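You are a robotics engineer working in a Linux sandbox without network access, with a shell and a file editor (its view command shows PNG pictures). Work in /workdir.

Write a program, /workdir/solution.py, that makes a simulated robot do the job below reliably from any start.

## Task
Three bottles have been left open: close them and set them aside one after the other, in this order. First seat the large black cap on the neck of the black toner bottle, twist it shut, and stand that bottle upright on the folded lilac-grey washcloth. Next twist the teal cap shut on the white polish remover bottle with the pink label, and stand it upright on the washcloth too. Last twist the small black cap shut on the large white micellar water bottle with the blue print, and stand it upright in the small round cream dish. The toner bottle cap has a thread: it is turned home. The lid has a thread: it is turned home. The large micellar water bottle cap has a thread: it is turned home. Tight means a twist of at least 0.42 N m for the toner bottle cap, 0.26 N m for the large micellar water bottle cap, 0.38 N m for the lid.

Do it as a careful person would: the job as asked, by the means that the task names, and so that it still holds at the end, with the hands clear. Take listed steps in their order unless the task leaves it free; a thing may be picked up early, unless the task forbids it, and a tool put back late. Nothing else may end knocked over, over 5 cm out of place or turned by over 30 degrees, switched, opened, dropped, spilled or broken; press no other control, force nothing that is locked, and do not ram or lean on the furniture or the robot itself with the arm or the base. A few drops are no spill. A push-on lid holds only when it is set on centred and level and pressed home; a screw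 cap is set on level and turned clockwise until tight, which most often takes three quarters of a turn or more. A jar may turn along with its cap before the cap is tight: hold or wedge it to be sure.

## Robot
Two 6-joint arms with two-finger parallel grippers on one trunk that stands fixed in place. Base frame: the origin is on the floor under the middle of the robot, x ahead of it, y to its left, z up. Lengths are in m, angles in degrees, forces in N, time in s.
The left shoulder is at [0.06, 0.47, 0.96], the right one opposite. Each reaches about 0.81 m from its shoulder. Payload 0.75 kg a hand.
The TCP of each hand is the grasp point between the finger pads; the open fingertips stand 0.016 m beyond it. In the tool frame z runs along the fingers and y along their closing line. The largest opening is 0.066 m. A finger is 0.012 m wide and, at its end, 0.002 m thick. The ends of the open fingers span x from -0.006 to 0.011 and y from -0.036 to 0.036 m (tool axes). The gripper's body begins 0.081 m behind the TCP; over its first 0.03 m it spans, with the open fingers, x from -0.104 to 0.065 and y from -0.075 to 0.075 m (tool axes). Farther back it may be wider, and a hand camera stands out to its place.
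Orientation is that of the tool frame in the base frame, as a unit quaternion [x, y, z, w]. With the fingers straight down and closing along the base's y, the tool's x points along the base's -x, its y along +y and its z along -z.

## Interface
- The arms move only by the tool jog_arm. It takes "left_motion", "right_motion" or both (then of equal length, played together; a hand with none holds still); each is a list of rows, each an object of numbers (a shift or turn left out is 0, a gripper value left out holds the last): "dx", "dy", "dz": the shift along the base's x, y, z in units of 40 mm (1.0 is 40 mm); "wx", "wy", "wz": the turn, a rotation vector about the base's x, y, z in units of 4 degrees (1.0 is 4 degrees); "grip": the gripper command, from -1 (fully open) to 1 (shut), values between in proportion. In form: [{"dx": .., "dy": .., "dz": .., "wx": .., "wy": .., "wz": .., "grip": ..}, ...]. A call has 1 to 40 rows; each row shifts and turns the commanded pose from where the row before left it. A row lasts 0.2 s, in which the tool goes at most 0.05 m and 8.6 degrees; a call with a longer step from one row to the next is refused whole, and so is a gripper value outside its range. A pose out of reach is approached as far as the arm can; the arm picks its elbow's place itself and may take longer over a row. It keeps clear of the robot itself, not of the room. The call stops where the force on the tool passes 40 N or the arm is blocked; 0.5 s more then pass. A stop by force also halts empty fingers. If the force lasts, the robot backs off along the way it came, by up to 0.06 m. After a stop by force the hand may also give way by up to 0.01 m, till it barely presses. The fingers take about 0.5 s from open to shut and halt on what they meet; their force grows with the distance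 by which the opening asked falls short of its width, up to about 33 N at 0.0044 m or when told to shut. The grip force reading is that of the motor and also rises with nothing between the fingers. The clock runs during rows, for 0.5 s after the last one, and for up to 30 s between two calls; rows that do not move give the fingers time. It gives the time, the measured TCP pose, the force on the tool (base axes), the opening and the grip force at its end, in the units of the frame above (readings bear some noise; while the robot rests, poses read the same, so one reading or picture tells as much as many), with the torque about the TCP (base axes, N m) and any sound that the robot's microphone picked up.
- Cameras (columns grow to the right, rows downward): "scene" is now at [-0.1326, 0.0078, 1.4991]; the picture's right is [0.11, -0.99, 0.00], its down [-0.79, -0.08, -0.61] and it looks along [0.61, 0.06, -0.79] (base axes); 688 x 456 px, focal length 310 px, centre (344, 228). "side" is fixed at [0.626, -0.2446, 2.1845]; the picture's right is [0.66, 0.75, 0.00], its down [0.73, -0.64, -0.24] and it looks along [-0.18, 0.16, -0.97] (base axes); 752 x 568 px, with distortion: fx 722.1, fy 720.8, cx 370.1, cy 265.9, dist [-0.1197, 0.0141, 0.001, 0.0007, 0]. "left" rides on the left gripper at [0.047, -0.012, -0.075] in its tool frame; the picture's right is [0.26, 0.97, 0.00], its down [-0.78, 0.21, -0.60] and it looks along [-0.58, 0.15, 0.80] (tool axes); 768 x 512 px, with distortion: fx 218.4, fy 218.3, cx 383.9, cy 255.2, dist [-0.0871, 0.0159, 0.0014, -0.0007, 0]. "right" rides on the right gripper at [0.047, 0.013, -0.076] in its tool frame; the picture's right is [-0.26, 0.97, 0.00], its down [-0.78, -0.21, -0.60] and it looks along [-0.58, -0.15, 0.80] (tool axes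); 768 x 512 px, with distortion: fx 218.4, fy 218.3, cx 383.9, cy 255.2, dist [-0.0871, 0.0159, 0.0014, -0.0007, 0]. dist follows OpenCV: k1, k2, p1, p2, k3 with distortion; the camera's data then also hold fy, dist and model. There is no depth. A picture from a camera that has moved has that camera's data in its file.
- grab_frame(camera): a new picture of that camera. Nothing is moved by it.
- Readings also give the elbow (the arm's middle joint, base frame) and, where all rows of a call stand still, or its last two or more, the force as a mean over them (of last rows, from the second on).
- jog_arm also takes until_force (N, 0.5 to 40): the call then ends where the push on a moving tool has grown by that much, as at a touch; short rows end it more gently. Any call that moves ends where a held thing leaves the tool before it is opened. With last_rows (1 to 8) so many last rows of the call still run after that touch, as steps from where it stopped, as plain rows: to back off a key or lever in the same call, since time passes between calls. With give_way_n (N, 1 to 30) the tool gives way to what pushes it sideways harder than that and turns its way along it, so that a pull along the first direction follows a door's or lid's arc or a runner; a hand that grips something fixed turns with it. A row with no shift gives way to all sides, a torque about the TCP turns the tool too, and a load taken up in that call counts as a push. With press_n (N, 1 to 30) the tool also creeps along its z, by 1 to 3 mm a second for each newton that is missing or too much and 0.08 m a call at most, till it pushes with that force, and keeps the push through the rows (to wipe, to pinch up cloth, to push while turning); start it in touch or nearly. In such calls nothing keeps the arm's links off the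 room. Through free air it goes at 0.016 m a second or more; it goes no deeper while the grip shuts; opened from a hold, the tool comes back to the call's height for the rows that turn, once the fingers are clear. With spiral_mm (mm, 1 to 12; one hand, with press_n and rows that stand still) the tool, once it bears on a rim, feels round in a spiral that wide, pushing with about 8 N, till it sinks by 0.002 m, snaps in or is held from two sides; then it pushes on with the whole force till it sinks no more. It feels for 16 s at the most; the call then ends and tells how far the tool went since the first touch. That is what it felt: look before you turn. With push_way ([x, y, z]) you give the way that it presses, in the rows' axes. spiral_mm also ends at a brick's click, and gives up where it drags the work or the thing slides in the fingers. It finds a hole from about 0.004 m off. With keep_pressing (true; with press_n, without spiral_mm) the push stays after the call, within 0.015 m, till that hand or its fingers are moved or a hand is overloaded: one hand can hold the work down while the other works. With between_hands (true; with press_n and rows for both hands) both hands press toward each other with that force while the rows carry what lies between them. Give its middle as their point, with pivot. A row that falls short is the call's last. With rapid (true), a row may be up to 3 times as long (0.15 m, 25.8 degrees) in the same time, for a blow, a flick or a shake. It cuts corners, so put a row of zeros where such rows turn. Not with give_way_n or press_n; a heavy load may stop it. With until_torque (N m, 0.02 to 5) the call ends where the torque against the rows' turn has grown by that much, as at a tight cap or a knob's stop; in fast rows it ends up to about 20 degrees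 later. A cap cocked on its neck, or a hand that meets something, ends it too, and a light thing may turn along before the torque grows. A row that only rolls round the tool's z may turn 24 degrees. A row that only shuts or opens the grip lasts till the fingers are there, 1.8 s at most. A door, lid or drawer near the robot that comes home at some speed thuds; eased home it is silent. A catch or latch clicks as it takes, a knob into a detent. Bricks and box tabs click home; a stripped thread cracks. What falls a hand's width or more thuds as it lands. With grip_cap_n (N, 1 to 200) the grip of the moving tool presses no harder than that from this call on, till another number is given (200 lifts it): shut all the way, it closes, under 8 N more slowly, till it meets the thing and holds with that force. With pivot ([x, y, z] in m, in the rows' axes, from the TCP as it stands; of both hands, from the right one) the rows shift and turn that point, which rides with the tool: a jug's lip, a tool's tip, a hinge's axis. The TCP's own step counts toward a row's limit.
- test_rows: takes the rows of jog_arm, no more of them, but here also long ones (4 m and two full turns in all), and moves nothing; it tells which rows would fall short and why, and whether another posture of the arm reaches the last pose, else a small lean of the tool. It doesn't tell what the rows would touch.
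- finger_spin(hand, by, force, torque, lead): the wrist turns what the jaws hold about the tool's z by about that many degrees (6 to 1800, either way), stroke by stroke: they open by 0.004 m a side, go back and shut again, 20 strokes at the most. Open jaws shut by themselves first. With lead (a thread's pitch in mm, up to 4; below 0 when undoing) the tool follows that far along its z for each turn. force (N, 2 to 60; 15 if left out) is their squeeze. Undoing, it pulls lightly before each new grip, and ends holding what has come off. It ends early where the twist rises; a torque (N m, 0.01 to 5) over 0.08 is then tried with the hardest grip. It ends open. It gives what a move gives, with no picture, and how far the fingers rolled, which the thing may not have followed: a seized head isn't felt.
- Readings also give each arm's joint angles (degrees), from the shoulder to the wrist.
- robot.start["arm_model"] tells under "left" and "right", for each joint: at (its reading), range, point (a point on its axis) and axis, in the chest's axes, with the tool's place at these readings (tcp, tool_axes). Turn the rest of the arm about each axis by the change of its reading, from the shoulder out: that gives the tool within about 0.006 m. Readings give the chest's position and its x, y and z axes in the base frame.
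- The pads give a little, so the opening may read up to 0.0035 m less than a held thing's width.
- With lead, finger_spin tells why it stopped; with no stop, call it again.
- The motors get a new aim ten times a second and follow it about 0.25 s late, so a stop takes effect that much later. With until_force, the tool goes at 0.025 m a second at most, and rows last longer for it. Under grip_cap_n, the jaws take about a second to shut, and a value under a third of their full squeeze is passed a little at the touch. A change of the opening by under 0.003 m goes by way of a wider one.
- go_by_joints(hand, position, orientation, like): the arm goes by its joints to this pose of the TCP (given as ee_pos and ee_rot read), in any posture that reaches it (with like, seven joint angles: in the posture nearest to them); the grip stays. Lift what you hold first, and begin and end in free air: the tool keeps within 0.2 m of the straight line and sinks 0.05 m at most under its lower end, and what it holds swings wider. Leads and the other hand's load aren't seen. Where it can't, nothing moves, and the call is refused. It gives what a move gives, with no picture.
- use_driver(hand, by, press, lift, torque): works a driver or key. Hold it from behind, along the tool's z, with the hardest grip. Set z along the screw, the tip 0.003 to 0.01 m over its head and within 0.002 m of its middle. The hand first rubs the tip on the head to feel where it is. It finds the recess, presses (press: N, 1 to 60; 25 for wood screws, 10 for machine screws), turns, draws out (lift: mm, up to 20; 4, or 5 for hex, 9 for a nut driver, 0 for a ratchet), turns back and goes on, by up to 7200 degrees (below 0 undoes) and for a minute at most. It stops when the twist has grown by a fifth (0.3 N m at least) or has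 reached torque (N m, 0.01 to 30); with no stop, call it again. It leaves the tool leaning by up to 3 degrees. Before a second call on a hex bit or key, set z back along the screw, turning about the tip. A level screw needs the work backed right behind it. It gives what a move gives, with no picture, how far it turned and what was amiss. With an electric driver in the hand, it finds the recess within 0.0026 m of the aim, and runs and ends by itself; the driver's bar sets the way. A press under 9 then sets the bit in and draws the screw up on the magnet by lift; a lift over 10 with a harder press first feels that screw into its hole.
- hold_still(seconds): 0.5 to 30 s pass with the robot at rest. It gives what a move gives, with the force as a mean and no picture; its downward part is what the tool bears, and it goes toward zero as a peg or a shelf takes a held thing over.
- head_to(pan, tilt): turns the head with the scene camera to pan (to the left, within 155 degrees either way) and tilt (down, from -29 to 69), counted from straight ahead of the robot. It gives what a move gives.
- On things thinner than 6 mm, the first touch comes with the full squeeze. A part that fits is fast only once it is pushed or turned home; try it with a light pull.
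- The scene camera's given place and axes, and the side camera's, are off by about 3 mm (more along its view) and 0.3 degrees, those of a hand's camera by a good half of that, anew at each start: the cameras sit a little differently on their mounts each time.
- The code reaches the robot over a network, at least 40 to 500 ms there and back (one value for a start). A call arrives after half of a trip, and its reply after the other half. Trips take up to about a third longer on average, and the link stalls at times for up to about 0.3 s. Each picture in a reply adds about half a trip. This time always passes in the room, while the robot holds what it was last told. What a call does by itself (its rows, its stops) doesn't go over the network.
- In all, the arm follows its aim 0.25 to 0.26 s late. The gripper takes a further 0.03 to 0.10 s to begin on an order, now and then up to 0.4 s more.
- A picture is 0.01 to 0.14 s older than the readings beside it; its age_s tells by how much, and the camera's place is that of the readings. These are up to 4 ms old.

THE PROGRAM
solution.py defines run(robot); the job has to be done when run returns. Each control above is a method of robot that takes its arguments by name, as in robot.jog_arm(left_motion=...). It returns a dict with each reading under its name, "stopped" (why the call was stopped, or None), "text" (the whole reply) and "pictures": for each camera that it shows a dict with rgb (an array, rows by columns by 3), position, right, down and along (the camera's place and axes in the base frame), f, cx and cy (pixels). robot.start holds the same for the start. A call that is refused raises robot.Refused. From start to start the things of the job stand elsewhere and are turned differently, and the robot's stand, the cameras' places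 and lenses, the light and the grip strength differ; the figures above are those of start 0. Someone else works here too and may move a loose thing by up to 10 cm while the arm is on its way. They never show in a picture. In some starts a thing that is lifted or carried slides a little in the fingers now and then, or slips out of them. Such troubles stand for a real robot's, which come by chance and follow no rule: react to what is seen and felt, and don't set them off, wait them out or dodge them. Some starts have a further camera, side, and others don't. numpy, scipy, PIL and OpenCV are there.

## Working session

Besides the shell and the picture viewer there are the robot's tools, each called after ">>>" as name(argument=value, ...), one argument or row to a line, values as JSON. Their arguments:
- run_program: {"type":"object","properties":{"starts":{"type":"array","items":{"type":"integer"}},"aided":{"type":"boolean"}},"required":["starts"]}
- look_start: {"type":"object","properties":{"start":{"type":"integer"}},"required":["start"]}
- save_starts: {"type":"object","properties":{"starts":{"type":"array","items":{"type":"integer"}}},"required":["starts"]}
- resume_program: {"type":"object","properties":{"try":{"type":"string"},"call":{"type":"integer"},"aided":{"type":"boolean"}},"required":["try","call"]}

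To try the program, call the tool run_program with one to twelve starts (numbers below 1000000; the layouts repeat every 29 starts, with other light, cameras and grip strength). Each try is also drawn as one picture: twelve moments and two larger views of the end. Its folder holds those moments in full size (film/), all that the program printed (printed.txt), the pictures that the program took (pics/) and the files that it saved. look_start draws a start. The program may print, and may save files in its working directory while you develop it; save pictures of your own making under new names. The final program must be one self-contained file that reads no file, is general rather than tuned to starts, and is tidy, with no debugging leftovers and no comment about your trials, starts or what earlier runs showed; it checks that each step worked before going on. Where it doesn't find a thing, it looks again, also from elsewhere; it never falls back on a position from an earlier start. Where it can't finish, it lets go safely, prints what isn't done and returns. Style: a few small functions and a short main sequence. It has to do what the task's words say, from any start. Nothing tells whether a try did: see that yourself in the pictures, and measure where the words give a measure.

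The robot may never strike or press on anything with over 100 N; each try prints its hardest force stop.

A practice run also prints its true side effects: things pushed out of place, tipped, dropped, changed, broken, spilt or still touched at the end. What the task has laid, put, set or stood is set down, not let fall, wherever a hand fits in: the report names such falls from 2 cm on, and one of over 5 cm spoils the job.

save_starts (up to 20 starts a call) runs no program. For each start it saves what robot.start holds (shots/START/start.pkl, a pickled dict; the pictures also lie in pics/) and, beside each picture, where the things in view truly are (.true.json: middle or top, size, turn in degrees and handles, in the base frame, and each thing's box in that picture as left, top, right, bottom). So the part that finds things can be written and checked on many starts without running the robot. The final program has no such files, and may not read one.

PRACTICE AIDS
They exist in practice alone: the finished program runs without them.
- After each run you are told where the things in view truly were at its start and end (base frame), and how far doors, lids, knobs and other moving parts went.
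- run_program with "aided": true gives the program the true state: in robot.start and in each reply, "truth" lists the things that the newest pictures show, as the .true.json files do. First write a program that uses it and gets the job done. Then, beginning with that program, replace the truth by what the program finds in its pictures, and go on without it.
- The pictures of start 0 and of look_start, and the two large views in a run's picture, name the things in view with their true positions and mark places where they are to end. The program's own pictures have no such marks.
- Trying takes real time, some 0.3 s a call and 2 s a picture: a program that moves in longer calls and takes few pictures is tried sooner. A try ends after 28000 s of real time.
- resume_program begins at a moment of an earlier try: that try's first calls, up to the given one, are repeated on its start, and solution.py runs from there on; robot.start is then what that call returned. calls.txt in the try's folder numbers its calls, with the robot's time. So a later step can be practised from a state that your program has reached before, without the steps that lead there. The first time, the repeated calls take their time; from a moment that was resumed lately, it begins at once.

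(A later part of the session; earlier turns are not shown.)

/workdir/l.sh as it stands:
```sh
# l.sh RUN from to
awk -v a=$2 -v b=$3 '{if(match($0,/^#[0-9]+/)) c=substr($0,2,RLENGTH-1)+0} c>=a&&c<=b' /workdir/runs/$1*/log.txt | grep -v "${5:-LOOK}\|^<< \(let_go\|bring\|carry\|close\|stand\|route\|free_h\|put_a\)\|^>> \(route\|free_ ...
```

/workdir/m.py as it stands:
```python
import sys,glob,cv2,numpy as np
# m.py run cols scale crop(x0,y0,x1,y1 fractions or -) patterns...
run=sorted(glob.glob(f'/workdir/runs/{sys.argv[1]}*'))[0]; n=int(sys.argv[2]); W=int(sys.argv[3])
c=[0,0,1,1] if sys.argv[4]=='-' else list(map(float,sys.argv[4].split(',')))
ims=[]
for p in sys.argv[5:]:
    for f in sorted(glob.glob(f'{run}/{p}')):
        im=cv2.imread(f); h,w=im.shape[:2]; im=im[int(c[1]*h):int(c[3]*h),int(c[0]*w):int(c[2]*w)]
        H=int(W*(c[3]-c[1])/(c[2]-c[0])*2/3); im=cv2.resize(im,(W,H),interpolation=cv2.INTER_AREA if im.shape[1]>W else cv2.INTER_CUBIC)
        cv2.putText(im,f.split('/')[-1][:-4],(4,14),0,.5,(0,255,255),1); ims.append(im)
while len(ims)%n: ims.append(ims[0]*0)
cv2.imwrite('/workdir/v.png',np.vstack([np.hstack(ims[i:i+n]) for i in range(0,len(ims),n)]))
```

>>> run_program(
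  starts=[13,14,15,16,17,18,19,20,21,22,23,24],
  aided=true,
)

```text
start 13: the program ran to its end; ended at 607 s after 323 calls; force stops 0; side effects: none; picture: runs/027_start13/film.png
truly, at the start (base frame, m): toner bottle middle [0.43, -0.143, 0.898], turned -128.0 degrees; washcloth middle [0.66, 0.177, 0.825], its own corners [[0.724, 0.322, 0.823], [0.509, 0.142, 0.823], [0.511, 0.136, 0.829], [0.726, 0.316, 0.829]], 53% lying open; polish remover bottle middle [0.503, -0.12, 0.886], turned -112.0 degrees; large micellar water bottle middle [0.595, -0.268, 0.887], turned 89.0 degrees; trinket dish middle [0.53, -0.004, 0.837], turned -139.0 degrees; toner bottle cap middle [0.375, -0.078, 0.84], turned -135.0 degrees; lid middle [0.417, -0.035, 0.829], turned -135.0 degrees; large micellar water bottle cap middle [0.467, -0.071, 0.829], turned -135.0 degrees
truly, at the end (base frame, m): toner bottle middle [0.703, 0.208, 0.906], turned -94.0 degrees; washcloth middle [0.66, 0.177, 0.825], its own corners [[0.724, 0.322, 0.823], [0.509, 0.142, 0.823], [0.512, 0.136, 0.829], [0.726, 0.316, 0.829]], 52% lying open; polish remover bottle middle [0.643, 0.148, 0.895], turned -83.0 degrees; large micellar water bottle middle [0.532, -0.007, 0.892], turned 117.0 degrees; trinket dish middle [0.53, -0.004, 0.837], turned -139.0 degrees; toner bottle cap middle [0.703, 0.209, 0.99], turned 94.0 degrees; lid middle [0.642, 0.149, 0.956], turned -139.0 degrees
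truly, parts that move: cold tap turns from 0 (shut) to 120 (open) degrees: 0 at the start, 0 to 0 on the way, 0 at the end; door knob turns from 0 (shut) to 50 (open) degrees: -0 at the start, -0 to -0 on the way, -0 at the end; hot tap turns from 0 (shut) to 120 (open) degrees: 0 at the start, 0 to 0 on the way, 0 at the end; floss box lid turns from 0 (shut) to 110 (open) degrees: -0 at the start, -0 to -0 on the way, -0 at the end
Trouble: the right hand has no firm hold of the micellar water bottle

start 14: the program ran to its end; ended at 295 s after 143 calls; force stops 0; side effects: toner tipped; nail remover tipped; spilled 51 ml or g; something was spilt; picture: runs/027_start14/film.png
truly, at the start (base frame, m): toner bottle middle [0.351, -0.221, 0.898], turned 144.0 degrees; washcloth middle [0.589, 0.106, 0.825], its own corners [[0.654, 0.251, 0.823], [0.438, 0.071, 0.823], [0.441, 0.065, 0.829], [0.656, 0.245, 0.829]], 53% lying open; polish remover bottle middle [0.439, -0.206, 0.886], turned 106.0 degrees; large micellar water bottle middle [0.474, -0.327, 0.887], turned -75.0 degrees; trinket dish middle [0.45, -0.045, 0.837], turned -45.0 degrees; toner bottle cap middle [0.304, -0.148, 0.84], turned -135.0 degrees; large micellar water bottle cap middle [0.396, -0.141, 0.829], turned -135.0 degrees; lid middle [0.346, -0.106, 0.829], turned -135.0 degrees
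truly, at the end (base frame, m): toner bottle middle [0.438, -0.122, 0.842], turned 43.0 degrees; washcloth middle [0.589, 0.106, 0.825], its own corners [[0.654, 0.251, 0.823], [0.438, 0.071, 0.823], [0.441, 0.065, 0.829], [0.656, 0.245, 0.829]], 53% lying open; polish remover bottle middle [0.419, -0.293, 0.844], turned 167.0 degrees; large micellar water bottle middle [0.474, -0.327, 0.887], turned -75.0 degrees; trinket dish middle [0.452, -0.043, 0.837], turned -46.0 degrees; lid middle [0.346, -0.106, 0.829], turned -135.0 degrees; toner bottle cap middle [0.304, -0.139, 0.84], turned -33.0 degrees; large micellar water bottle cap middle [0.35, -0.199, 0.829], turned -158.0 degrees; fitness watch middle [0.693, 0.799, 0.829], turned -75.0 degrees
truly, parts that move: cold tap turns from 0 (shut) to 120 (open) degrees: 0 at the start, 0 to 0 on the way, 0 at the end; hot tap turns from 0 (shut) to 120 (open) degrees: 0 at the start, 0 to 0 on the way, 0 at the end; door knob turns from 0 (shut) to 50 (open) degrees: -0 at the start, -0 to -0 on the way, -0 at the end
Trouble: the right hand has no firm hold of the toner bottle
Trouble: the left hand has no firm hold of the toner bottle
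Trouble: not found: toner bottle, polish remover bottle
CRASH  File "solution.py", line 1253, in g
    if len(LOST)>1: raise RuntimeError('lost')
                    ^^^^^^^^^^^^^^^^^^^^^^^^^^
RuntimeError: lost

start 15: the program ran to its end; ended at 567 s after 300 calls; force stops 0; side effects: none; picture: runs/027_start15/film.png
truly, at the start (base frame, m): toner bottle middle [0.363, -0.139, 0.898], turned 133.0 degrees; washcloth middle [0.589, 0.177, 0.825], its own corners [[0.654, 0.322, 0.823], [0.438, 0.142, 0.823], [0.441, 0.136, 0.829], [0.656, 0.316, 0.829]], 53% lying open; polish remover bottle middle [0.464, -0.107, 0.886], turned 128.0 degrees; large micellar water bottle middle [0.49, -0.274, 0.887], turned 41.0 degrees; trinket dish middle [0.462, 0.017, 0.837], turned -139.0 degrees; lid middle [0.346, -0.035, 0.829], turned -135.0 degrees; toner bottle cap middle [0.304, -0.078, 0.84], turned -135.0 degrees; large micellar water bottle cap middle [0.396, -0.071, 0.829], turned -135.0 degrees
truly, at the end (base frame, m): toner bottle middle [0.632, 0.209, 0.906], turned 171.0 degrees; washcloth middle [0.589, 0.177, 0.825], its own corners [[0.654, 0.322, 0.823], [0.438, 0.142, 0.823], [0.441, 0.136, 0.829], [0.656, 0.316, 0.829]], 53% lying open; polish remover bottle middle [0.56, 0.148, 0.895], turned 151.0 degrees; large micellar water bottle middle [0.46, 0.018, 0.892], turned 73.0 degrees; trinket dish middle [0.462, 0.017, 0.837], turned -139.0 degrees; toner bottle cap middle [0.633, 0.209, 0.99], turned 97.0 degrees; lid middle [0.56, 0.148, 0.956], turned 83.0 degrees; door knob middle [0.57, -0.591, 0.977], turned to -0.0 degrees (shut 0.0, open 50.0)
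truly, parts that move: door knob turns from 0 (shut) to 50 (open) degrees: -0 at the start, -0 to -0 on the way, -0 at the end; cold tap turns from 0 (shut) to 120 (open) degrees: 0 at the start, 0 to 0 on the way, 0 at the end; hot tap turns from 0 (shut) to 120 (open) degrees: 0 at the start, 0 to 0 on the way, 0 at the end; floss box lid turns from 0 (shut) to 110 (open) degrees: -0 at the start, -0 to -0 on the way, -0 at the end; latch bolt slides from 0 (shut) to 13 (open) mm: -0 at the start, -0 to -0 on the way, -0 at the end

start 16: the program ran to its end; ended at 531 s after 297 calls; force stops 0; side effects: none; picture: runs/027_start16/film.png
truly, at the start (base frame, m): toner bottle middle [0.419, -0.15, 0.898], turned 113.0 degrees; washcloth middle [0.66, 0.177, 0.825], its own corners [[0.724, 0.322, 0.823], [0.509, 0.142, 0.823], [0.512, 0.136, 0.829], [0.726, 0.316, 0.829]], 53% lying open; polish remover bottle middle [0.508, -0.127, 0.886], turned -164.0 degrees; large micellar water bottle middle [0.566, -0.231, 0.887], turned 49.0 degrees; trinket dish middle [0.537, -0.002, 0.837], turned 93.0 degrees; toner bottle cap middle [0.375, -0.078, 0.84], turned -135.0 degrees; lid middle [0.417, -0.035, 0.829], turned -135.0 degrees; large micellar water bottle cap middle [0.467, -0.071, 0.829], turned -135.0 degrees
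truly, at the end (base frame, m): toner bottle middle [0.696, 0.201, 0.906], turned 144.0 degrees; washcloth middle [0.66, 0.177, 0.825], its own corners [[0.724, 0.322, 0.823], [0.51, 0.142, 0.823], [0.512, 0.136, 0.829], [0.726, 0.316, 0.829]], 52% lying open; polish remover bottle middle [0.638, 0.146, 0.895], turned -125.0 degrees; large micellar water bottle middle [0.539, -0.002, 0.892], turned 77.0 degrees; trinket dish middle [0.537, -0.002, 0.837], turned 93.0 degrees; toner bottle cap middle [0.697, 0.202, 0.99], turned 104.0 degrees; lid middle [0.637, 0.146, 0.956], turned -136.0 degrees
truly, parts that move: cold tap turns from 0 (shut) to 120 (open) degrees: 0 at the start, 0 to 0 on the way, 0 at the end; door knob turns from 0 (shut) to 50 (open) degrees: -0 at the start, -0 to -0 on the way, -0 at the end; hot tap turns from 0 (shut) to 120 (open) degrees: 0 at the start, 0 to 0 on the way, 0 at the end; floss box lid turns from 0 (shut) to 110 (open) degrees: -0 at the start, -0 to -0 on the way, -0 at the end

start 17: the program ran to its end; ended at 526 s after 298 calls; force stops 0; side effects: none; picture: runs/027_start17/film.png
truly, at the start (base frame, m): toner bottle middle [0.33, -0.103, 0.898], turned -82.0 degrees; washcloth middle [0.554, 0.212, 0.825], its own corners [[0.618, 0.357, 0.823], [0.403, 0.177, 0.823], [0.405, 0.171, 0.829], [0.62, 0.351, 0.829]], 53% lying open; polish remover bottle middle [0.457, -0.09, 0.886], turned 139.0 degrees; large micellar water bottle middle [0.472, -0.204, 0.887], turned 59.0 degrees; trinket dish middle [0.422, 0.037, 0.837], turned -45.0 degrees; lid middle [0.311, 0.0, 0.829], turned -135.0 degrees; toner bottle cap middle [0.269, -0.042, 0.84], turned -135.0 degrees; large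 micellar water bottle cap middle [0.361, -0.035, 0.829], turned -135.0 degrees
truly, at the end (base frame, m): toner bottle middle [0.587, 0.241, 0.906], turned -41.0 degrees; washcloth middle [0.555, 0.212, 0.825], its own corners [[0.619, 0.357, 0.823], [0.404, 0.178, 0.823], [0.406, 0.172, 0.829], [0.621, 0.351, 0.829]], 53% lying open; polish remover bottle middle [0.533, 0.191, 0.895], turned 173.0 degrees; large micellar water bottle middle [0.427, 0.038, 0.892], turned 78.0 degrees; trinket dish middle [0.422, 0.037, 0.837], turned -45.0 degrees; toner bottle cap middle [0.588, 0.241, 0.99], turned 116.0 degrees; lid middle [0.534, 0.192, 0.956], turned 83.0 degrees; door knob middle [0.534, -0.555, 0.977], turned to -0.0 degrees (shut 0.0, open 50.0); room door middle [0.309, -0.781, 1.029], turned to 0.0 degrees (shut 0.0, open 92.0); large micellar water bottle cap middle [0.427, 0.038, 0.954], turned 80.0 degrees
truly, parts that move: door knob turns from 0 (shut) to 50 (open) degrees: -0 at the start, -0 to -0 on the way, -0 at the end; room door turns from 0 (shut) to 92 (open) degrees: 0 at the start, 0 to 0 on the way, 0 at the end; cold tap turns from 0 (shut) to 120 (open) degrees: 0 at the start, 0 to 0 on the way, 0 at the end; hot tap turns from 0 (shut) to 120 (open) degrees: 0 at the start, 0 to 0 on the way, 0 at the end; floss box lid turns from 0 (shut) to 110 (open) degrees: -0 at the start, -0 to -0 on the way, -0 at the end
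Trouble: not found: micellar water bottle

start 18: the program ran to its end; ended at 496 s after 287 calls; force stops 2, the hardest at 40 N; side effects: none; picture: runs/027_start18/film.png
truly, at the start (base frame, m): toner bottle middle [0.385, -0.159, 0.898], turned -58.0 degrees; washcloth middle [0.589, 0.177, 0.825], its own corners [[0.654, 0.322, 0.823], [0.438, 0.142, 0.823], [0.441, 0.136, 0.829], [0.656, 0.316, 0.829]], 53% lying open; polish remover bottle middle [0.468, -0.124, 0.886], turned -178.0 degrees; large micellar water bottle middle [0.509, -0.263, 0.887], turned 98.0 degrees; trinket dish middle [0.422, 0.039, 0.837], turned -158.0 degrees; toner bottle cap middle [0.304, -0.078, 0.84], turned -135.0 degrees; lid middle [0.346, -0.035, 0.829], turned -135.0 degrees; large micellar water bottle cap middle [0.396, -0.071, 0.829], turned -135.0 degrees; door knob middle [0.57, -0.591, 0.977], turned to -0.0 degrees (shut 0.0, open 50.0)
truly, at the end (base frame, m): toner bottle middle [0.62, 0.207, 0.906], turned -21.0 degrees; washcloth middle [0.59, 0.177, 0.825], its own corners [[0.654, 0.322, 0.823], [0.439, 0.142, 0.823], [0.441, 0.136, 0.829], [0.656, 0.316, 0.829]], 52% lying open; polish remover bottle middle [0.557, 0.148, 0.895], turned -150.0 degrees; large micellar water bottle middle [0.425, 0.038, 0.892], turned 125.0 degrees; trinket dish middle [0.422, 0.039, 0.837], turned -158.0 degrees; large micellar water bottle cap middle [0.425, 0.038, 0.954], turned 94.0 degrees; toner bottle cap middle [0.621, 0.208, 0.99], turned 121.0 degrees; lid middle [0.556, 0.149, 0.956], turned 168.0 degrees; cold tap middle [0.847, -0.167, 0.866], turned to 0.0 degrees (shut 0.0, open 120.0)
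truly, parts that move: door knob turns from 0 (shut) to 50 (open) degrees: -0 at the start, -0 to -0 on the way, -0 at the end; cold tap turns from 0 (shut) to 120 (open) degrees: 0 at the start, 0 to 0 on the way, 0 at the end; hot tap turns from 0 (shut) to 120 (open) degrees: 0 at the start, 0 to 0 on the way, 0 at the end; floss box lid turns from 0 (shut) to 110 (open) degrees: -0 at the start, -0 to -0 on the way, -0 at the end
Trouble: stopped in row 3 (right hand): the force on the tool passed its limit at 40 N (the readings are from after the stop); the commanded pose is now the measured one
CRASH  File "solution.py", line 1253, in g
    if len(LOST)>1: raise RuntimeError('lost')
                    ^^^^^^^^^^^^^^^^^^^^^^^^^^
RuntimeError: lost

start 19: the program ran to its end; ended at 496 s after 324 calls; force stops 0; side effects: none; picture: runs/027_start19/film.png
truly, at the start (base frame, m): toner bottle middle [0.397, -0.086, 0.898], turned -90.0 degrees; washcloth middle [0.625, 0.212, 0.825], its own corners [[0.689, 0.357, 0.823], [0.474, 0.177, 0.823], [0.476, 0.171, 0.829], [0.691, 0.351, 0.829]], 53% lying open; polish remover bottle middle [0.508, -0.088, 0.886], turned 178.0 degrees; large micellar water bottle middle [0.57, -0.201, 0.887], turned -3.0 degrees; trinket dish middle [0.496, 0.048, 0.837], turned -123.0 degrees; toner bottle cap middle [0.339, -0.042, 0.84], turned -135.0 degrees; lid middle [0.382, 0.0, 0.829], turned -135.0 degrees; large micellar water bottle cap middle [0.431, -0.035, 0.829], turned -135.0 degrees
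truly, at the end (base frame, m): toner bottle middle [0.664, 0.237, 0.906], turned -53.0 degrees; washcloth middle [0.625, 0.212, 0.825], its own corners [[0.689, 0.357, 0.823], [0.474, 0.177, 0.823], [0.476, 0.171, 0.829], [0.691, 0.351, 0.829]], 53% lying open; polish remover bottle middle [0.6, 0.187, 0.895], turned -149.0 degrees; large micellar water bottle middle [0.496, 0.051, 0.892], turned 26.0 degrees; trinket dish middle [0.496, 0.048, 0.837], turned -123.0 degrees; toner bottle cap middle [0.665, 0.237, 0.99], turned 99.0 degrees; lid middle [0.6, 0.187, 0.956], turned 87.0 degrees; large micellar water bottle cap middle [0.496, 0.051, 0.954], turned 98.0 degrees; door knob middle [0.605, -0.555, 0.977], turned to -0.0 degrees (shut 0.0, open 50.0)
truly, parts that move: door knob turns from 0 (shut) to 50 (open) degrees: -0 at the start, -0 to -0 on the way, -0 at the end; cold tap turns from 0 (shut) to 120 (open) degrees: 0 at the start, 0 to 0 on the way, 0 at the end; hot tap turns from 0 (shut) to 120 (open) degrees: 0 at the start, 0 to 0 on the way, 0 at the end; floss box lid turns from 0 (shut) to 110 (open) degrees: -0 at the start, -0 to -0 on the way, -0 at the end
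Trouble: something is in the way of the right hand

start 20: the program ran to its end; ended at 180 s after 95 calls; force stops 0; side effects: toner tipped; toner on the floor; picture: runs/027_start20/film.png
truly, at the start (base frame, m): toner bottle middle [0.314, -0.105, 0.898], turned -22.0 degrees; washcloth middle [0.554, 0.212, 0.825], its own corners [[0.618, 0.357, 0.823], [0.403, 0.177, 0.823], [0.405, 0.171, 0.829], [0.62, 0.351, 0.829]], 53% lying open; polish remover bottle middle [0.442, -0.115, 0.886], turned -27.0 degrees; large micellar water bottle middle [0.434, -0.221, 0.887], turned -169.0 degrees; trinket dish middle [0.428, 0.049, 0.837], turned 118.0 degrees; lid middle [0.311, 0.0, 0.829], turned -135.0 degrees; toner bottle cap middle [0.269, -0.042, 0.84], turned -135.0 degrees; large micellar water bottle cap middle [0.361, -0.035, 0.829], turned -135.0 degrees
truly, at the end (base frame, m): toner bottle middle [0.274, -0.171, 0.022], turned 12.0 degrees; washcloth middle [0.554, 0.212, 0.825], its own corners [[0.618, 0.357, 0.823], [0.403, 0.177, 0.823], [0.405, 0.171, 0.829], [0.62, 0.351, 0.829]], 53% lying open; polish remover bottle middle [0.442, -0.115, 0.886], turned -27.0 degrees; large micellar water bottle middle [0.434, -0.221, 0.887], turned -169.0 degrees; trinket dish middle [0.428, 0.049, 0.837], turned 118.0 degrees; lid middle [0.311, 0.0, 0.829], turned -135.0 degrees; large micellar water bottle cap middle [0.361, -0.035, 0.829], turned -135.0 degrees; toner bottle cap middle [0.518, -0.194, 0.84], turned 117.0 degrees
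truly, parts that move: door knob turns from 0 (shut) to 50 (open) degrees: -0 at the start, -0 to -0 on the way, -0 at the end; room door turns from 0 (shut) to 92 (open) degrees: 0 at the start, 0 to 0 on the way, 0 at the end; cold tap turns from 0 (shut) to 120 (open) degrees: 0 at the start, 0 to 0 on the way, 0 at the end; hot tap turns from 0 (shut) to 120 (open) degrees: 0 at the start, 0 to 0 on the way, 0 at the end
Trouble: the left hand has no firm hold of the toner bottle
Trouble: not found: toner bottle
CRASH  File "solution.py", line 1253, in g
    if len(LOST)>1: raise RuntimeError('lost')
                    ^^^^^^^^^^^^^^^^^^^^^^^^^^
RuntimeError: lost

start 21: the program ran to its end; ended at 512 s after 293 calls; force stops 0; side effects: none; picture: runs/027_start21/film.png
truly, at the start (base frame, m): toner bottle middle [0.367, -0.128, 0.898], turned -3.0 degrees; washcloth middle [0.589, 0.177, 0.825], its own corners [[0.654, 0.322, 0.823], [0.438, 0.142, 0.823], [0.441, 0.136, 0.829], [0.656, 0.316, 0.829]], 53% lying open; polish remover bottle middle [0.508, -0.17, 0.886], turned -75.0 degrees; large micellar water bottle middle [0.538, -0.292, 0.887], turned 171.0 degrees; trinket dish middle [0.428, 0.033, 0.837], turned 159.0 degrees; lid middle [0.346, -0.035, 0.829], turned -135.0 degrees; toner bottle cap middle [0.304, -0.078, 0.84], turned -135.0 degrees; large micellar water bottle cap middle [0.396, -0.071, 0.829], turned -135.0 degrees
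truly, at the end (base frame, m): toner bottle middle [0.631, 0.201, 0.906], turned 32.0 degrees; washcloth middle [0.589, 0.177, 0.825], its own corners [[0.654, 0.322, 0.823], [0.438, 0.142, 0.823], [0.441, 0.136, 0.829], [0.656, 0.316, 0.829]], 53% lying open; polish remover bottle middle [0.559, 0.145, 0.895], turned -35.0 degrees; large micellar water bottle middle [0.43, 0.034, 0.892], turned -155.0 degrees; trinket dish middle [0.428, 0.033, 0.837], turned 159.0 degrees; toner bottle cap middle [0.632, 0.201, 0.99], turned 93.0 degrees; lid middle [0.558, 0.144, 0.956], turned 12.0 degrees; door knob middle [0.57, -0.591, 0.977], turned to -0.0 degrees (shut 0.0, open 50.0)
truly, parts that move: door knob turns from 0 (shut) to 50 (open) degrees: -0 at the start, -0 to -0 on the way, -0 at the end; cold tap turns from 0 (shut) to 120 (open) degrees: 0 at the start, 0 to 0 on the way, 0 at the end; hot tap turns from 0 (shut) to 120 (open) degrees: 0 at the start, 0 to 0 on the way, 0 at the end; floss box lid turns from 0 (shut) to 110 (open) degrees: -0 at the start, -0 to -0 on the way, -0 at the end

start 22: the program ran to its end; ended at 177 s after 93 calls; force stops 0; side effects: toner tipped; picture: runs/027_start22/film.png
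truly, at the start (base frame, m): toner bottle middle [0.332, -0.161, 0.898], turned -4.0 degrees; washcloth middle [0.554, 0.141, 0.825], its own corners [[0.618, 0.286, 0.823], [0.403, 0.107, 0.823], [0.405, 0.1, 0.829], [0.62, 0.28, 0.829]], 53% lying open; polish remover bottle middle [0.428, -0.142, 0.886], turned 64.0 degrees; large micellar water bottle middle [0.467, -0.264, 0.887], turned 128.0 degrees; trinket dish middle [0.393, -0.006, 0.837], turned 134.0 degrees; lid middle [0.311, -0.071, 0.829], turned -135.0 degrees; toner bottle cap middle [0.269, -0.113, 0.84], turned -135.0 degrees; large micellar water bottle cap middle [0.361, -0.106, 0.829], turned -135.0 degrees; latch bolt middle [0.574, -0.585, 0.977], slid to -0.0 (shut 0.0, open 0.013); door knob middle [0.534, -0.626, 0.977], turned to -0.0 degrees (shut 0.0, open 50.0)
truly, at the end (base frame, m): toner bottle middle [0.381, -0.239, 0.842], turned 23.0 degrees; washcloth middle [0.554, 0.141, 0.825], its own corners [[0.618, 0.286, 0.823], [0.403, 0.107, 0.823], [0.405, 0.1, 0.829], [0.62, 0.28, 0.829]], 53% lying open; polish remover bottle middle [0.428, -0.142, 0.886], turned 64.0 degrees; large micellar water bottle middle [0.467, -0.264, 0.887], turned 128.0 degrees; trinket dish middle [0.393, -0.006, 0.837], turned 134.0 degrees; lid middle [0.311, -0.071, 0.829], turned -135.0 degrees; large micellar water bottle cap middle [0.361, -0.106, 0.829], turned -135.0 degrees; toner bottle cap middle [0.256, -0.125, 0.84], turned -135.0 degrees; fitness watch middle [0.657, 0.835, 0.829], turned -75.0 degrees
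truly, parts that move: latch bolt slides from 0 (shut) to 13 (open) mm: -0 at the start, -0 to -0 on the way, -0 at the end; door knob turns from 0 (shut) to 50 (open) degrees: -0 at the start, -0 to -0 on the way, -0 at the end; cold tap turns from 0 (shut) to 120 (open) degrees: 0 at the start, 0 to 0 on the way, 0 at the end; hot tap turns from 0 (shut) to 120 (open) degrees: 0 at the start, 0 to 0 on the way, 0 at the end
Trouble: the left hand has no firm hold of the toner bottle
Trouble: not found: toner bottle
CRASH  File "solution.py", line 1253, in g
    if len(LOST)>1: raise RuntimeError('lost')
                    ^^^^^^^^^^^^^^^^^^^^^^^^^^
RuntimeError: lost

start 23: the program ran to its end; ended at 500 s after 275 calls; force stops 0; side effects: none; picture: runs/027_start23/film.png
truly, at the start (base frame, m): toner bottle middle [0.361, -0.141, 0.898], turned 55.0 degrees; washcloth middle [0.589, 0.177, 0.825], its own corners [[0.654, 0.322, 0.823], [0.438, 0.142, 0.823], [0.441, 0.136, 0.829], [0.656, 0.316, 0.829]], 53% lying open; polish remover bottle middle [0.455, -0.129, 0.886], turned -107.0 degrees; large micellar water bottle middle [0.513, -0.278, 0.887], turned 135.0 degrees; trinket dish middle [0.445, 0.007, 0.837], turned -135.0 degrees; lid middle [0.346, -0.035, 0.829], turned -135.0 degrees; toner bottle cap middle [0.304, -0.078, 0.84], turned -135.0 degrees; large micellar water bottle cap middle [0.396, -0.071, 0.829], turned -135.0 degrees; door knob middle [0.57, -0.591, 0.977], turned to -0.0 degrees (shut 0.0, open 50.0)
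truly, at the end (base frame, m): toner bottle middle [0.623, 0.208, 0.906], turned 91.0 degrees; washcloth middle [0.59, 0.177, 0.825], its own corners [[0.654, 0.322, 0.823], [0.439, 0.142, 0.823], [0.441, 0.136, 0.829], [0.656, 0.315, 0.829]], 52% lying open; polish remover bottle middle [0.566, 0.152, 0.895], turned -71.0 degrees; large micellar water bottle middle [0.443, 0.006, 0.892], turned 166.0 degrees; trinket dish middle [0.446, 0.007, 0.837], turned -135.0 degrees; toner bottle cap middle [0.623, 0.208, 0.99], turned 108.0 degrees; lid middle [0.565, 0.151, 0.956], turned -168.0 degrees; door knob middle [0.57, -0.591, 0.977], turned to -0.0 degrees (shut 0.0, open 50.0); large micellar water bottle cap middle [0.443, 0.006, 0.954], turned 97.0 degrees
truly, parts that move: door knob turns from 0 (shut) to 50 (open) degrees: -0 at the start, -0 to -0 on the way, -0 at the end; cold tap turns from 0 (shut) to 120 (open) degrees: 0 at the start, 0 to 0 on the way, 0 at the end; hot tap turns from 0 (shut) to 120 (open) degrees: 0 at the start, 0 to 0 on the way, 0 at the end; floss box lid turns from 0 (shut) to 110 (open) degrees: -0 at the start, -0 to -0 on the way, -0 at the end

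start 24: the program ran to its end; ended at 557 s after 322 calls; force stops 0; side effects: none; picture: runs/027_start24/film.png
truly, at the start (base frame, m): toner bottle middle [0.403, -0.208, 0.898], turned 125.0 degrees; washcloth middle [0.625, 0.141, 0.825], its own corners [[0.689, 0.286, 0.823], [0.474, 0.107, 0.823], [0.476, 0.1, 0.829], [0.691, 0.28, 0.829]], 53% lying open; polish remover bottle middle [0.512, -0.245, 0.886], turned -141.0 degrees; large micellar water bottle middle [0.557, -0.335, 0.887], turned 106.0 degrees; trinket dish middle [0.477, 0.001, 0.837], turned 132.0 degrees; toner bottle cap middle [0.339, -0.113, 0.84], turned -135.0 degrees; lid middle [0.382, -0.071, 0.829], turned -135.0 degrees; large micellar water bottle cap middle [0.431, -0.106, 0.829], turned -135.0 degrees
truly, at the end (base frame, m): toner bottle middle [0.66, 0.165, 0.906], turned 159.0 degrees; washcloth middle [0.625, 0.141, 0.825], its own corners [[0.689, 0.286, 0.823], [0.474, 0.107, 0.823], [0.477, 0.101, 0.829], [0.691, 0.28, 0.829]], 52% lying open; polish remover bottle middle [0.606, 0.111, 0.895], turned -120.0 degrees; large micellar water bottle middle [0.478, -0.003, 0.892], turned 155.0 degrees; trinket dish middle [0.477, 0.001, 0.837], turned 132.0 degrees; toner bottle cap middle [0.661, 0.165, 0.99], turned 87.0 degrees; lid middle [0.605, 0.111, 0.956], turned 170.0 degrees; large micellar water bottle cap middle [0.478, -0.003, 0.954], turned -166.0 degrees
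truly, parts that move: cold tap turns from 0 (shut) to 120 (open) degrees: 0 at the start, 0 to 0 on the way, 0 at the end; door knob turns from 0 (shut) to 50 (open) degrees: -0 at the start, -0 to -0 on the way, -0 at the end; hot tap turns from 0 (shut) to 120 (open) degrees: 0 at the start, 0 to 0 on the way, 0 at the end; floss box lid turns from 0 (shut) to 110 (open) degrees: -0 at the start, -0 to -0 on the way, -0 at the end
```

```bash
cd /workdir; python3 r.py 027
```

```text
027_start13 [+] 105>112 n4 T0.72 g33 | [S+] 102>114 n5 T0.63 g32 | [+] 108>116 n4 T0.52 g33 
     !! work_on #212 the right hand has no firm hold of the micellar water bottle
027_start14  
     !! work_on #28 the right hand has no firm hold of the toner bottle
     #92 MOVED toner bottle [0.372, -0.063, 0.898] (#91) [0.437, -0.124, 0.842] 90
     #92 MOVED polish remover bottle [0.439, -0.206, 0.886] (#91) [0.443, -0.256, 0.887] 27
     #92 MOVED large micellar water bottle cap [0.396, -0.141, 0.829] (#91) [0.354, -0.194, 0.83] 3
     #93 MOVED polish remover bottle [0.443, -0.256, 0.887] (#92) [0.419, -0.293, 0.844] 90
     #93 MOVED large micellar water bottle cap [0.354, -0.194, 0.83] (#92) [0.35, -0.199, 0.829] 0
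     !! work_on #94 the left hand has no firm hold of the toner bottle
     !! survey #128 not found: toner bottle, polish remover bottle
     !! survey #143 not found: toner bottle, polish remover bottle
     irm hold of the toner bottle
Trouble: the left hand has no firm hold of the toner bottle
Trouble: not found: toner bottle, polish remover bottle
CRASH  File "solution.py", line 1253, in g
    if len(LOST)>1: raise RuntimeError('lost')
                    ^^^^^^^^^^^^^^^^^^^^^^^^^^
RuntimeError: lost
027_start15 [+] 101>113 n5 T0.72 g33 | [S- +] 106>121 n6 T0.65 g33 | [+] 110>114 n3 T0.54 g33 
027_start16 [+] 102>118 n6 T0.74 g33 | [+] 100>108 n4 T0.72 g32 | [S+] 106>114 n4 T0.50 g33 
027_start17 [+] 104>111 n4 T0.66 g33 | [+] 106>122 n6 T0.67 g33 | [S+] 110>123 n5 T0.49 g33 
     !! survey #20 not found: micellar water bottle
027_start18 [+] 102>118 n6 T0.71 g33 | [S+] 102>114 n5 T0.61 g33 | [+] 107>116 n4 T0.49 g33 
     #11 27s R3 stopped in row 3 (right hand): the force on the tool passed its limit at 40 N (the readings are from after the stop); the commanded pose is now the measured on
     !! survey #11 stopped in row 3 (right hand): the force on the tool passed its limit at 40 N (the readings are from after the stop); the commanded pose is now the measured
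     #287 496s R3 stopped in row 3 (right hand): the force on the tool passed its limit at 40 N (the readings are from after the stop); the commanded pose is now the measured 
     !! survey #287 stopped in row 3 (right hand): the force on the tool passed its limit at 40 N (the readings are from after the stop); the commanded pose is now the measure
      (right hand): the force on the tool passed its limit at 40 N (the readings are from after the stop); the commanded pose is now the measured one
CRASH  File "solution.py", line 1253, in g
    if len(LOST)>1: raise RuntimeError('lost')
                    ^^^^^^^^^^^^^^^^^^^^^^^^^^
RuntimeError: lost
027_start19 [+] 103>111 n4 T0.66 g32 | [+] 100>116 n6 T0.66 g32 | [S+] 102>114 n5 T0.58 g33 
     !! work_on #120 something is in the way of the right hand
027_start20  
     #44 MOVED toner bottle [0.314, -0.105, 0.898] (#43) [0.35, -0.196, 0.846] 108
     #45 MOVED toner bottle [0.35, -0.196, 0.846] (#44) [0.279, -0.17, 0.022] 90
     #45 77s L1 heard: thud, thud
     #46 MOVED toner bottle [0.279, -0.17, 0.022] (#45) [0.274, -0.171, 0.022] 90
     !! work_on #46 the left hand has no firm hold of the toner bottle
     !! survey #80 not found: toner bottle
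     !! survey #95 not found: toner bottle
     Trouble: the left hand has no firm hold of the toner bottle
Trouble: not found: toner bottle
CRASH  File "solution.py", line 1253, in g
    if len(LOST)>1: raise RuntimeError('lost')
                    ^^^^^^^^^^^^^^^^^^^^^^^^^^
RuntimeError: lost
027_start21 [+] 102>114 n5 T0.70 g33 | [+] 105>117 n5 T0.61 g33 | [S+] 108>116 n4 T0.52 g33 
027_start22  
     #41 MOVED toner bottle [0.332, -0.161, 0.898] (#40) [0.365, -0.239, 0.859] 77
     #42 MOVED toner bottle [0.365, -0.239, 0.859] (#41) [0.381, -0.239, 0.842] 90
     !! work_on #44 the left hand has no firm hold of the toner bottle
     !! survey #78 not found: toner bottle
     !! survey #93 not found: toner bottle
     Trouble: the left hand has no firm hold of the toner bottle
Trouble: not found: toner bottle
CRASH  File "solution.py", line 1253, in g
    if len(LOST)>1: raise RuntimeError('lost')
                    ^^^^^^^^^^^^^^^^^^^^^^^^^^
RuntimeError: lost
027_start23 [+] 104>115 n5 T0.71 g33 | [+] 105>117 n5 T0.64 g33 | [+] 106>114 n4 T0.50 g33 
027_start24 [+] 102>126 n8 T0.73 g31 | [S+] 104>120 n6 T0.61 g30 | [+] 109>117 n4 T0.49 g31 
```

```bash
cd /workdir && sh l.sh 027_start22 30 43 200 XXX; sh l.sh 027_start20 36 45 200 XXX; sh l.sh 027_start14 84 93 200 XXX; python3 m.py 027_start22 3 640 - 'fit_03[4-9]*' 'fit_04[0-2]*'
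```

```text
#30 64s L9 p [.3112 -.0983 .9298] F [-5.1 14.6 3.7] T-.03 o .066 .1 q [.5 -34.7 -.1] miss [-3. 1.6 -5.2]
#31 LOOK left shift [. . .] [. . .] ton=.18 sma=.10 mic=.14 pol=.39 [. . . . . .] [-1. -.5 2.5]
#32 LOOK right shift [.1 . .2] [. . -.] ton=.67 dis=.74 tea=.79 sma=.97 pol=.94 [-.2 . -1. 2.2 -1.3 -1.1] [.5 -3.5 .5]
#33 66s L1 p [.3118 -.1014 .9261] F [-6.2 12.6 5.7] T.07 o .066 .3 q [-.8 -34.9 .6] miss [-2.4 -1.7 -1.9]
#34 LOOK left shift [. . .] [. . .] ton=.31 sma=.14 mic=.14 pol=.28 [. . . . . .] [-1.5 -.5 3.5]
#35 LOOK right shift [. .1 .2] [. . -.] ton=.69 dis=.70 tea=.80 sma=.96 pol=.92 [-.2 . -1.1 2.3 -1.2 -1.1] [.5 -3.5 .5]
#36 68s L1 p [.3155 -.1005 .9293] F [6.0 -12.7 -6.8] T-.03 o .066 .1 q [-.3 -35.7 .1] miss [1.4 -.9 1.3]
#37 69s L1 p [.3157 -.1003 .9301] F [6.8 -13.8 -10.0] T-.07 o .066 .1 q [.3 -35.5 -.2] miss [1.6 -.7 2.1]
#38 70s L1 p [.313 -.0999 .9283] F [5.6 -13.0 -9.1] T.05 o .066 .0 q [.1 -35.4 .2] miss [-1.1 -.3 .3]
#39 LOOK left shift [. . .] [. . .] ton=.10 sma=.16 mic=.21 pol=.17 [. . . . . .] [-1.5 -.5 3.5]
#40 LOOK right shift [.1 . .1] [. . -.] ton=.68 dis=.70 tea=.78 sma=.94 pol=.90 [-.3 .1 -1.1 2.3 -1.2 -1.1] [.5 -3.5 .5]
#41 MOVED toner bottle [.332 -.161 .898] (#40) [.365 -.239 .859] 77
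#41 74s L8 p [.3391 -.1529 .9146] F [-8.6 17.9 4.7] T.01 o .066 .0 q [.6 -27.9 -.9] miss [.6 1.5 -3.4]
#42 MOVED toner bottle [.365 -.239 .859] (#41) [.381 -.239 .842] 90
#42 75s L1 p [.338 -.1543 .9142] F [-1.2 4.0 -9.2] T-.01 o .066 .1 q [-.3 -27.2 .4] miss [-.5 .1 -3.8]
#43 76s L1 p [.3388 -.1546 .9167] F [8.7 -17.5 -7.2] T-.09 o .066 .0 q [.1 -27.4 .0] miss [.3 -.2 -1.3]


#36 69s L1 p [.2866 -.0484 .9288] F [-6.7 12.3 6.5] T.09 o .0661 .1 q [-.7 -43.1 .6] miss [1.4 -.6 -.4]
#37 LOOK left shift [. . .] [. . .] ton=.15 sma=.21 mic=.06 pol=.42 [.2 .5 -1. -.1 .9 -.1] [-3. .5 2. ]
#38 LOOK right shift [-. . .2] [. . -.] ton=.68 dis=.98 tea=.81 sma=.92 mic=.85 [-.9 -.2 -.3 1.2 1.8 2.4] [1.5 2. -2. ]
#39 71s L1 p [.2876 -.0486 .9306] F [5.6 -10.8 -7.6] T-.07 o .0661 .1 q [.6 -43.5 -.6] miss [2.3 -.9 1.4]
#40 72s L1 p [.2861 -.0486 .9316] F [5.7 -13.3 -9.5] T.08 o .0661 .1 q [.3 -43.6 -.5] miss [.8 -.9 2.4]
#41 73s L1 p [.2842 -.0482 .9301] F [4.5 -12.0 -8.2] T.07 o .0661 .1 q [-.4 -43.1 .1] miss [-1.1 -.5 .9]
#42 LOOK left shift [. . .] [. . .] ton=.11 sma=.23 mic=.05 pol=.36 [.2 .5 -1. -.1 .9 -.1] [-3. .5 2. ]
#43 LOOK right shift [. . .1] [-. . -.] ton=.68 dis=.98 tea=.91 sma=.94 mic=.82 [-.9 -.2 -.4 1.2 1.9 2.4] [1.5 2. -2. ]
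#44 MOVED toner bottle [.314 -.105 .898] (#43) [.35 -.196 .846] 108
#44 76s L8 p [.3099 -.1008 .9152] F [-7.1 14.8 4.7] T.02 o .0661 .1 q [.1 -36.8 -.5] miss [.5 2.3 -4.1]
#45 MOVED toner bottle [.35 -.196 .846] (#44) [.279 -.17 .022] 90
#45 77s L1 p [.3091 -.1028 .9186] F [-1.7 2.9 -8.7] T-.01 o .0661 .1 q [-.7 -36.8 .4] heard: thud thud miss [-.3 .3 -.7]


#84 LOOK left shift [. . .] [. . .] dis=.29 tea=.15 sma=.11 mic=.18 pol=.20 ton=.35 [. . . . . .] [1. 1. -1.]
#85 LOOK right shift [-. -. -.3] [-. . .] dis=.99 tea=.77 sma=.99 mic=.94 pol=.73 ton=.59 [1.1 .2 -. -4.1 -1.3 .1] [1.5 .5 -3. ]
#86 166s L1 p [.3457 -.0176 .928] F [-5.0 6.2 6.2] T.07 o .0659 .1 q [-.3 -42.8 .4] miss [-.7 -1.8 -. ]
#87 LOOK left shift [. . .] [. . .] dis=.37 tea=.27 sma=.02 mic=.19 pol=.12 ton=.21 [. . . . . .] [1. 1. -.5]
#88 LOOK right shift [-. -. -.1] [-. . .] dis=.99 tea=.79 sma=.98 mic=.95 pol=.72 ton=.58 [1.1 .2 -. -4.1 -1.2 . ] [1.5 .5 -3. ]
#89 170s L1 p [.3469 -.0159 .9276] F [6.8 -12.3 -8.2] T.1 o .0659 .1 q [.2 -43.2 .2] miss [.5 .1 -.4]
#90 LOOK left shift [-4.4 .8 -8.1] [-.6 4.1 .6] dis=.26 tea=.03 sma=.01 mic=.08 pol=.74 ton=.09 [-.5 .2 .4 -.5 .9 -3.6] [1. 1. -.5]
#91 LOOK right shift [-.1 -.1 . ] [-. . .] dis=.99 tea=.81 sma=.98 mic=.93 pol=.74 ton=.59 [1.1 .2 -.1 -4. -1.2 . ] [1.5 .5 -3. ]
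#92 MOVED toner bottle [.372 -.063 .898] (#91) [.437 -.124 .842] 90
#92 MOVED polish remover bottle [.439 -.206 .886] (#91) [.443 -.256 .887] 27
#92 MOVED large micellar water bottle cap [.396 -.141 .829] (#91) [.354 -.194 .83] 3
#92 175s L8 p [.3812 -.0668 .9249] F [-9.5 13.0 4.8] T.06 o .0659 .0 q [-.6 -38.1 -3.8] miss [-.5 1.1 -1.7]
#93 MOVED polish remover bottle [.443 -.256 .887] (#92) [.419 -.293 .844] 90
#93 MOVED large micellar water bottle cap [.354 -.194 .83] (#92) [.35 -.199 .829] 0
#93 176s L1 p [.3821 -.0684 .9248] F [-.8 4.0 -7.5] T-.09 o .0659 .1 q [.5 -37.3 -4.3] miss [.3 -.5 -1.8]
```

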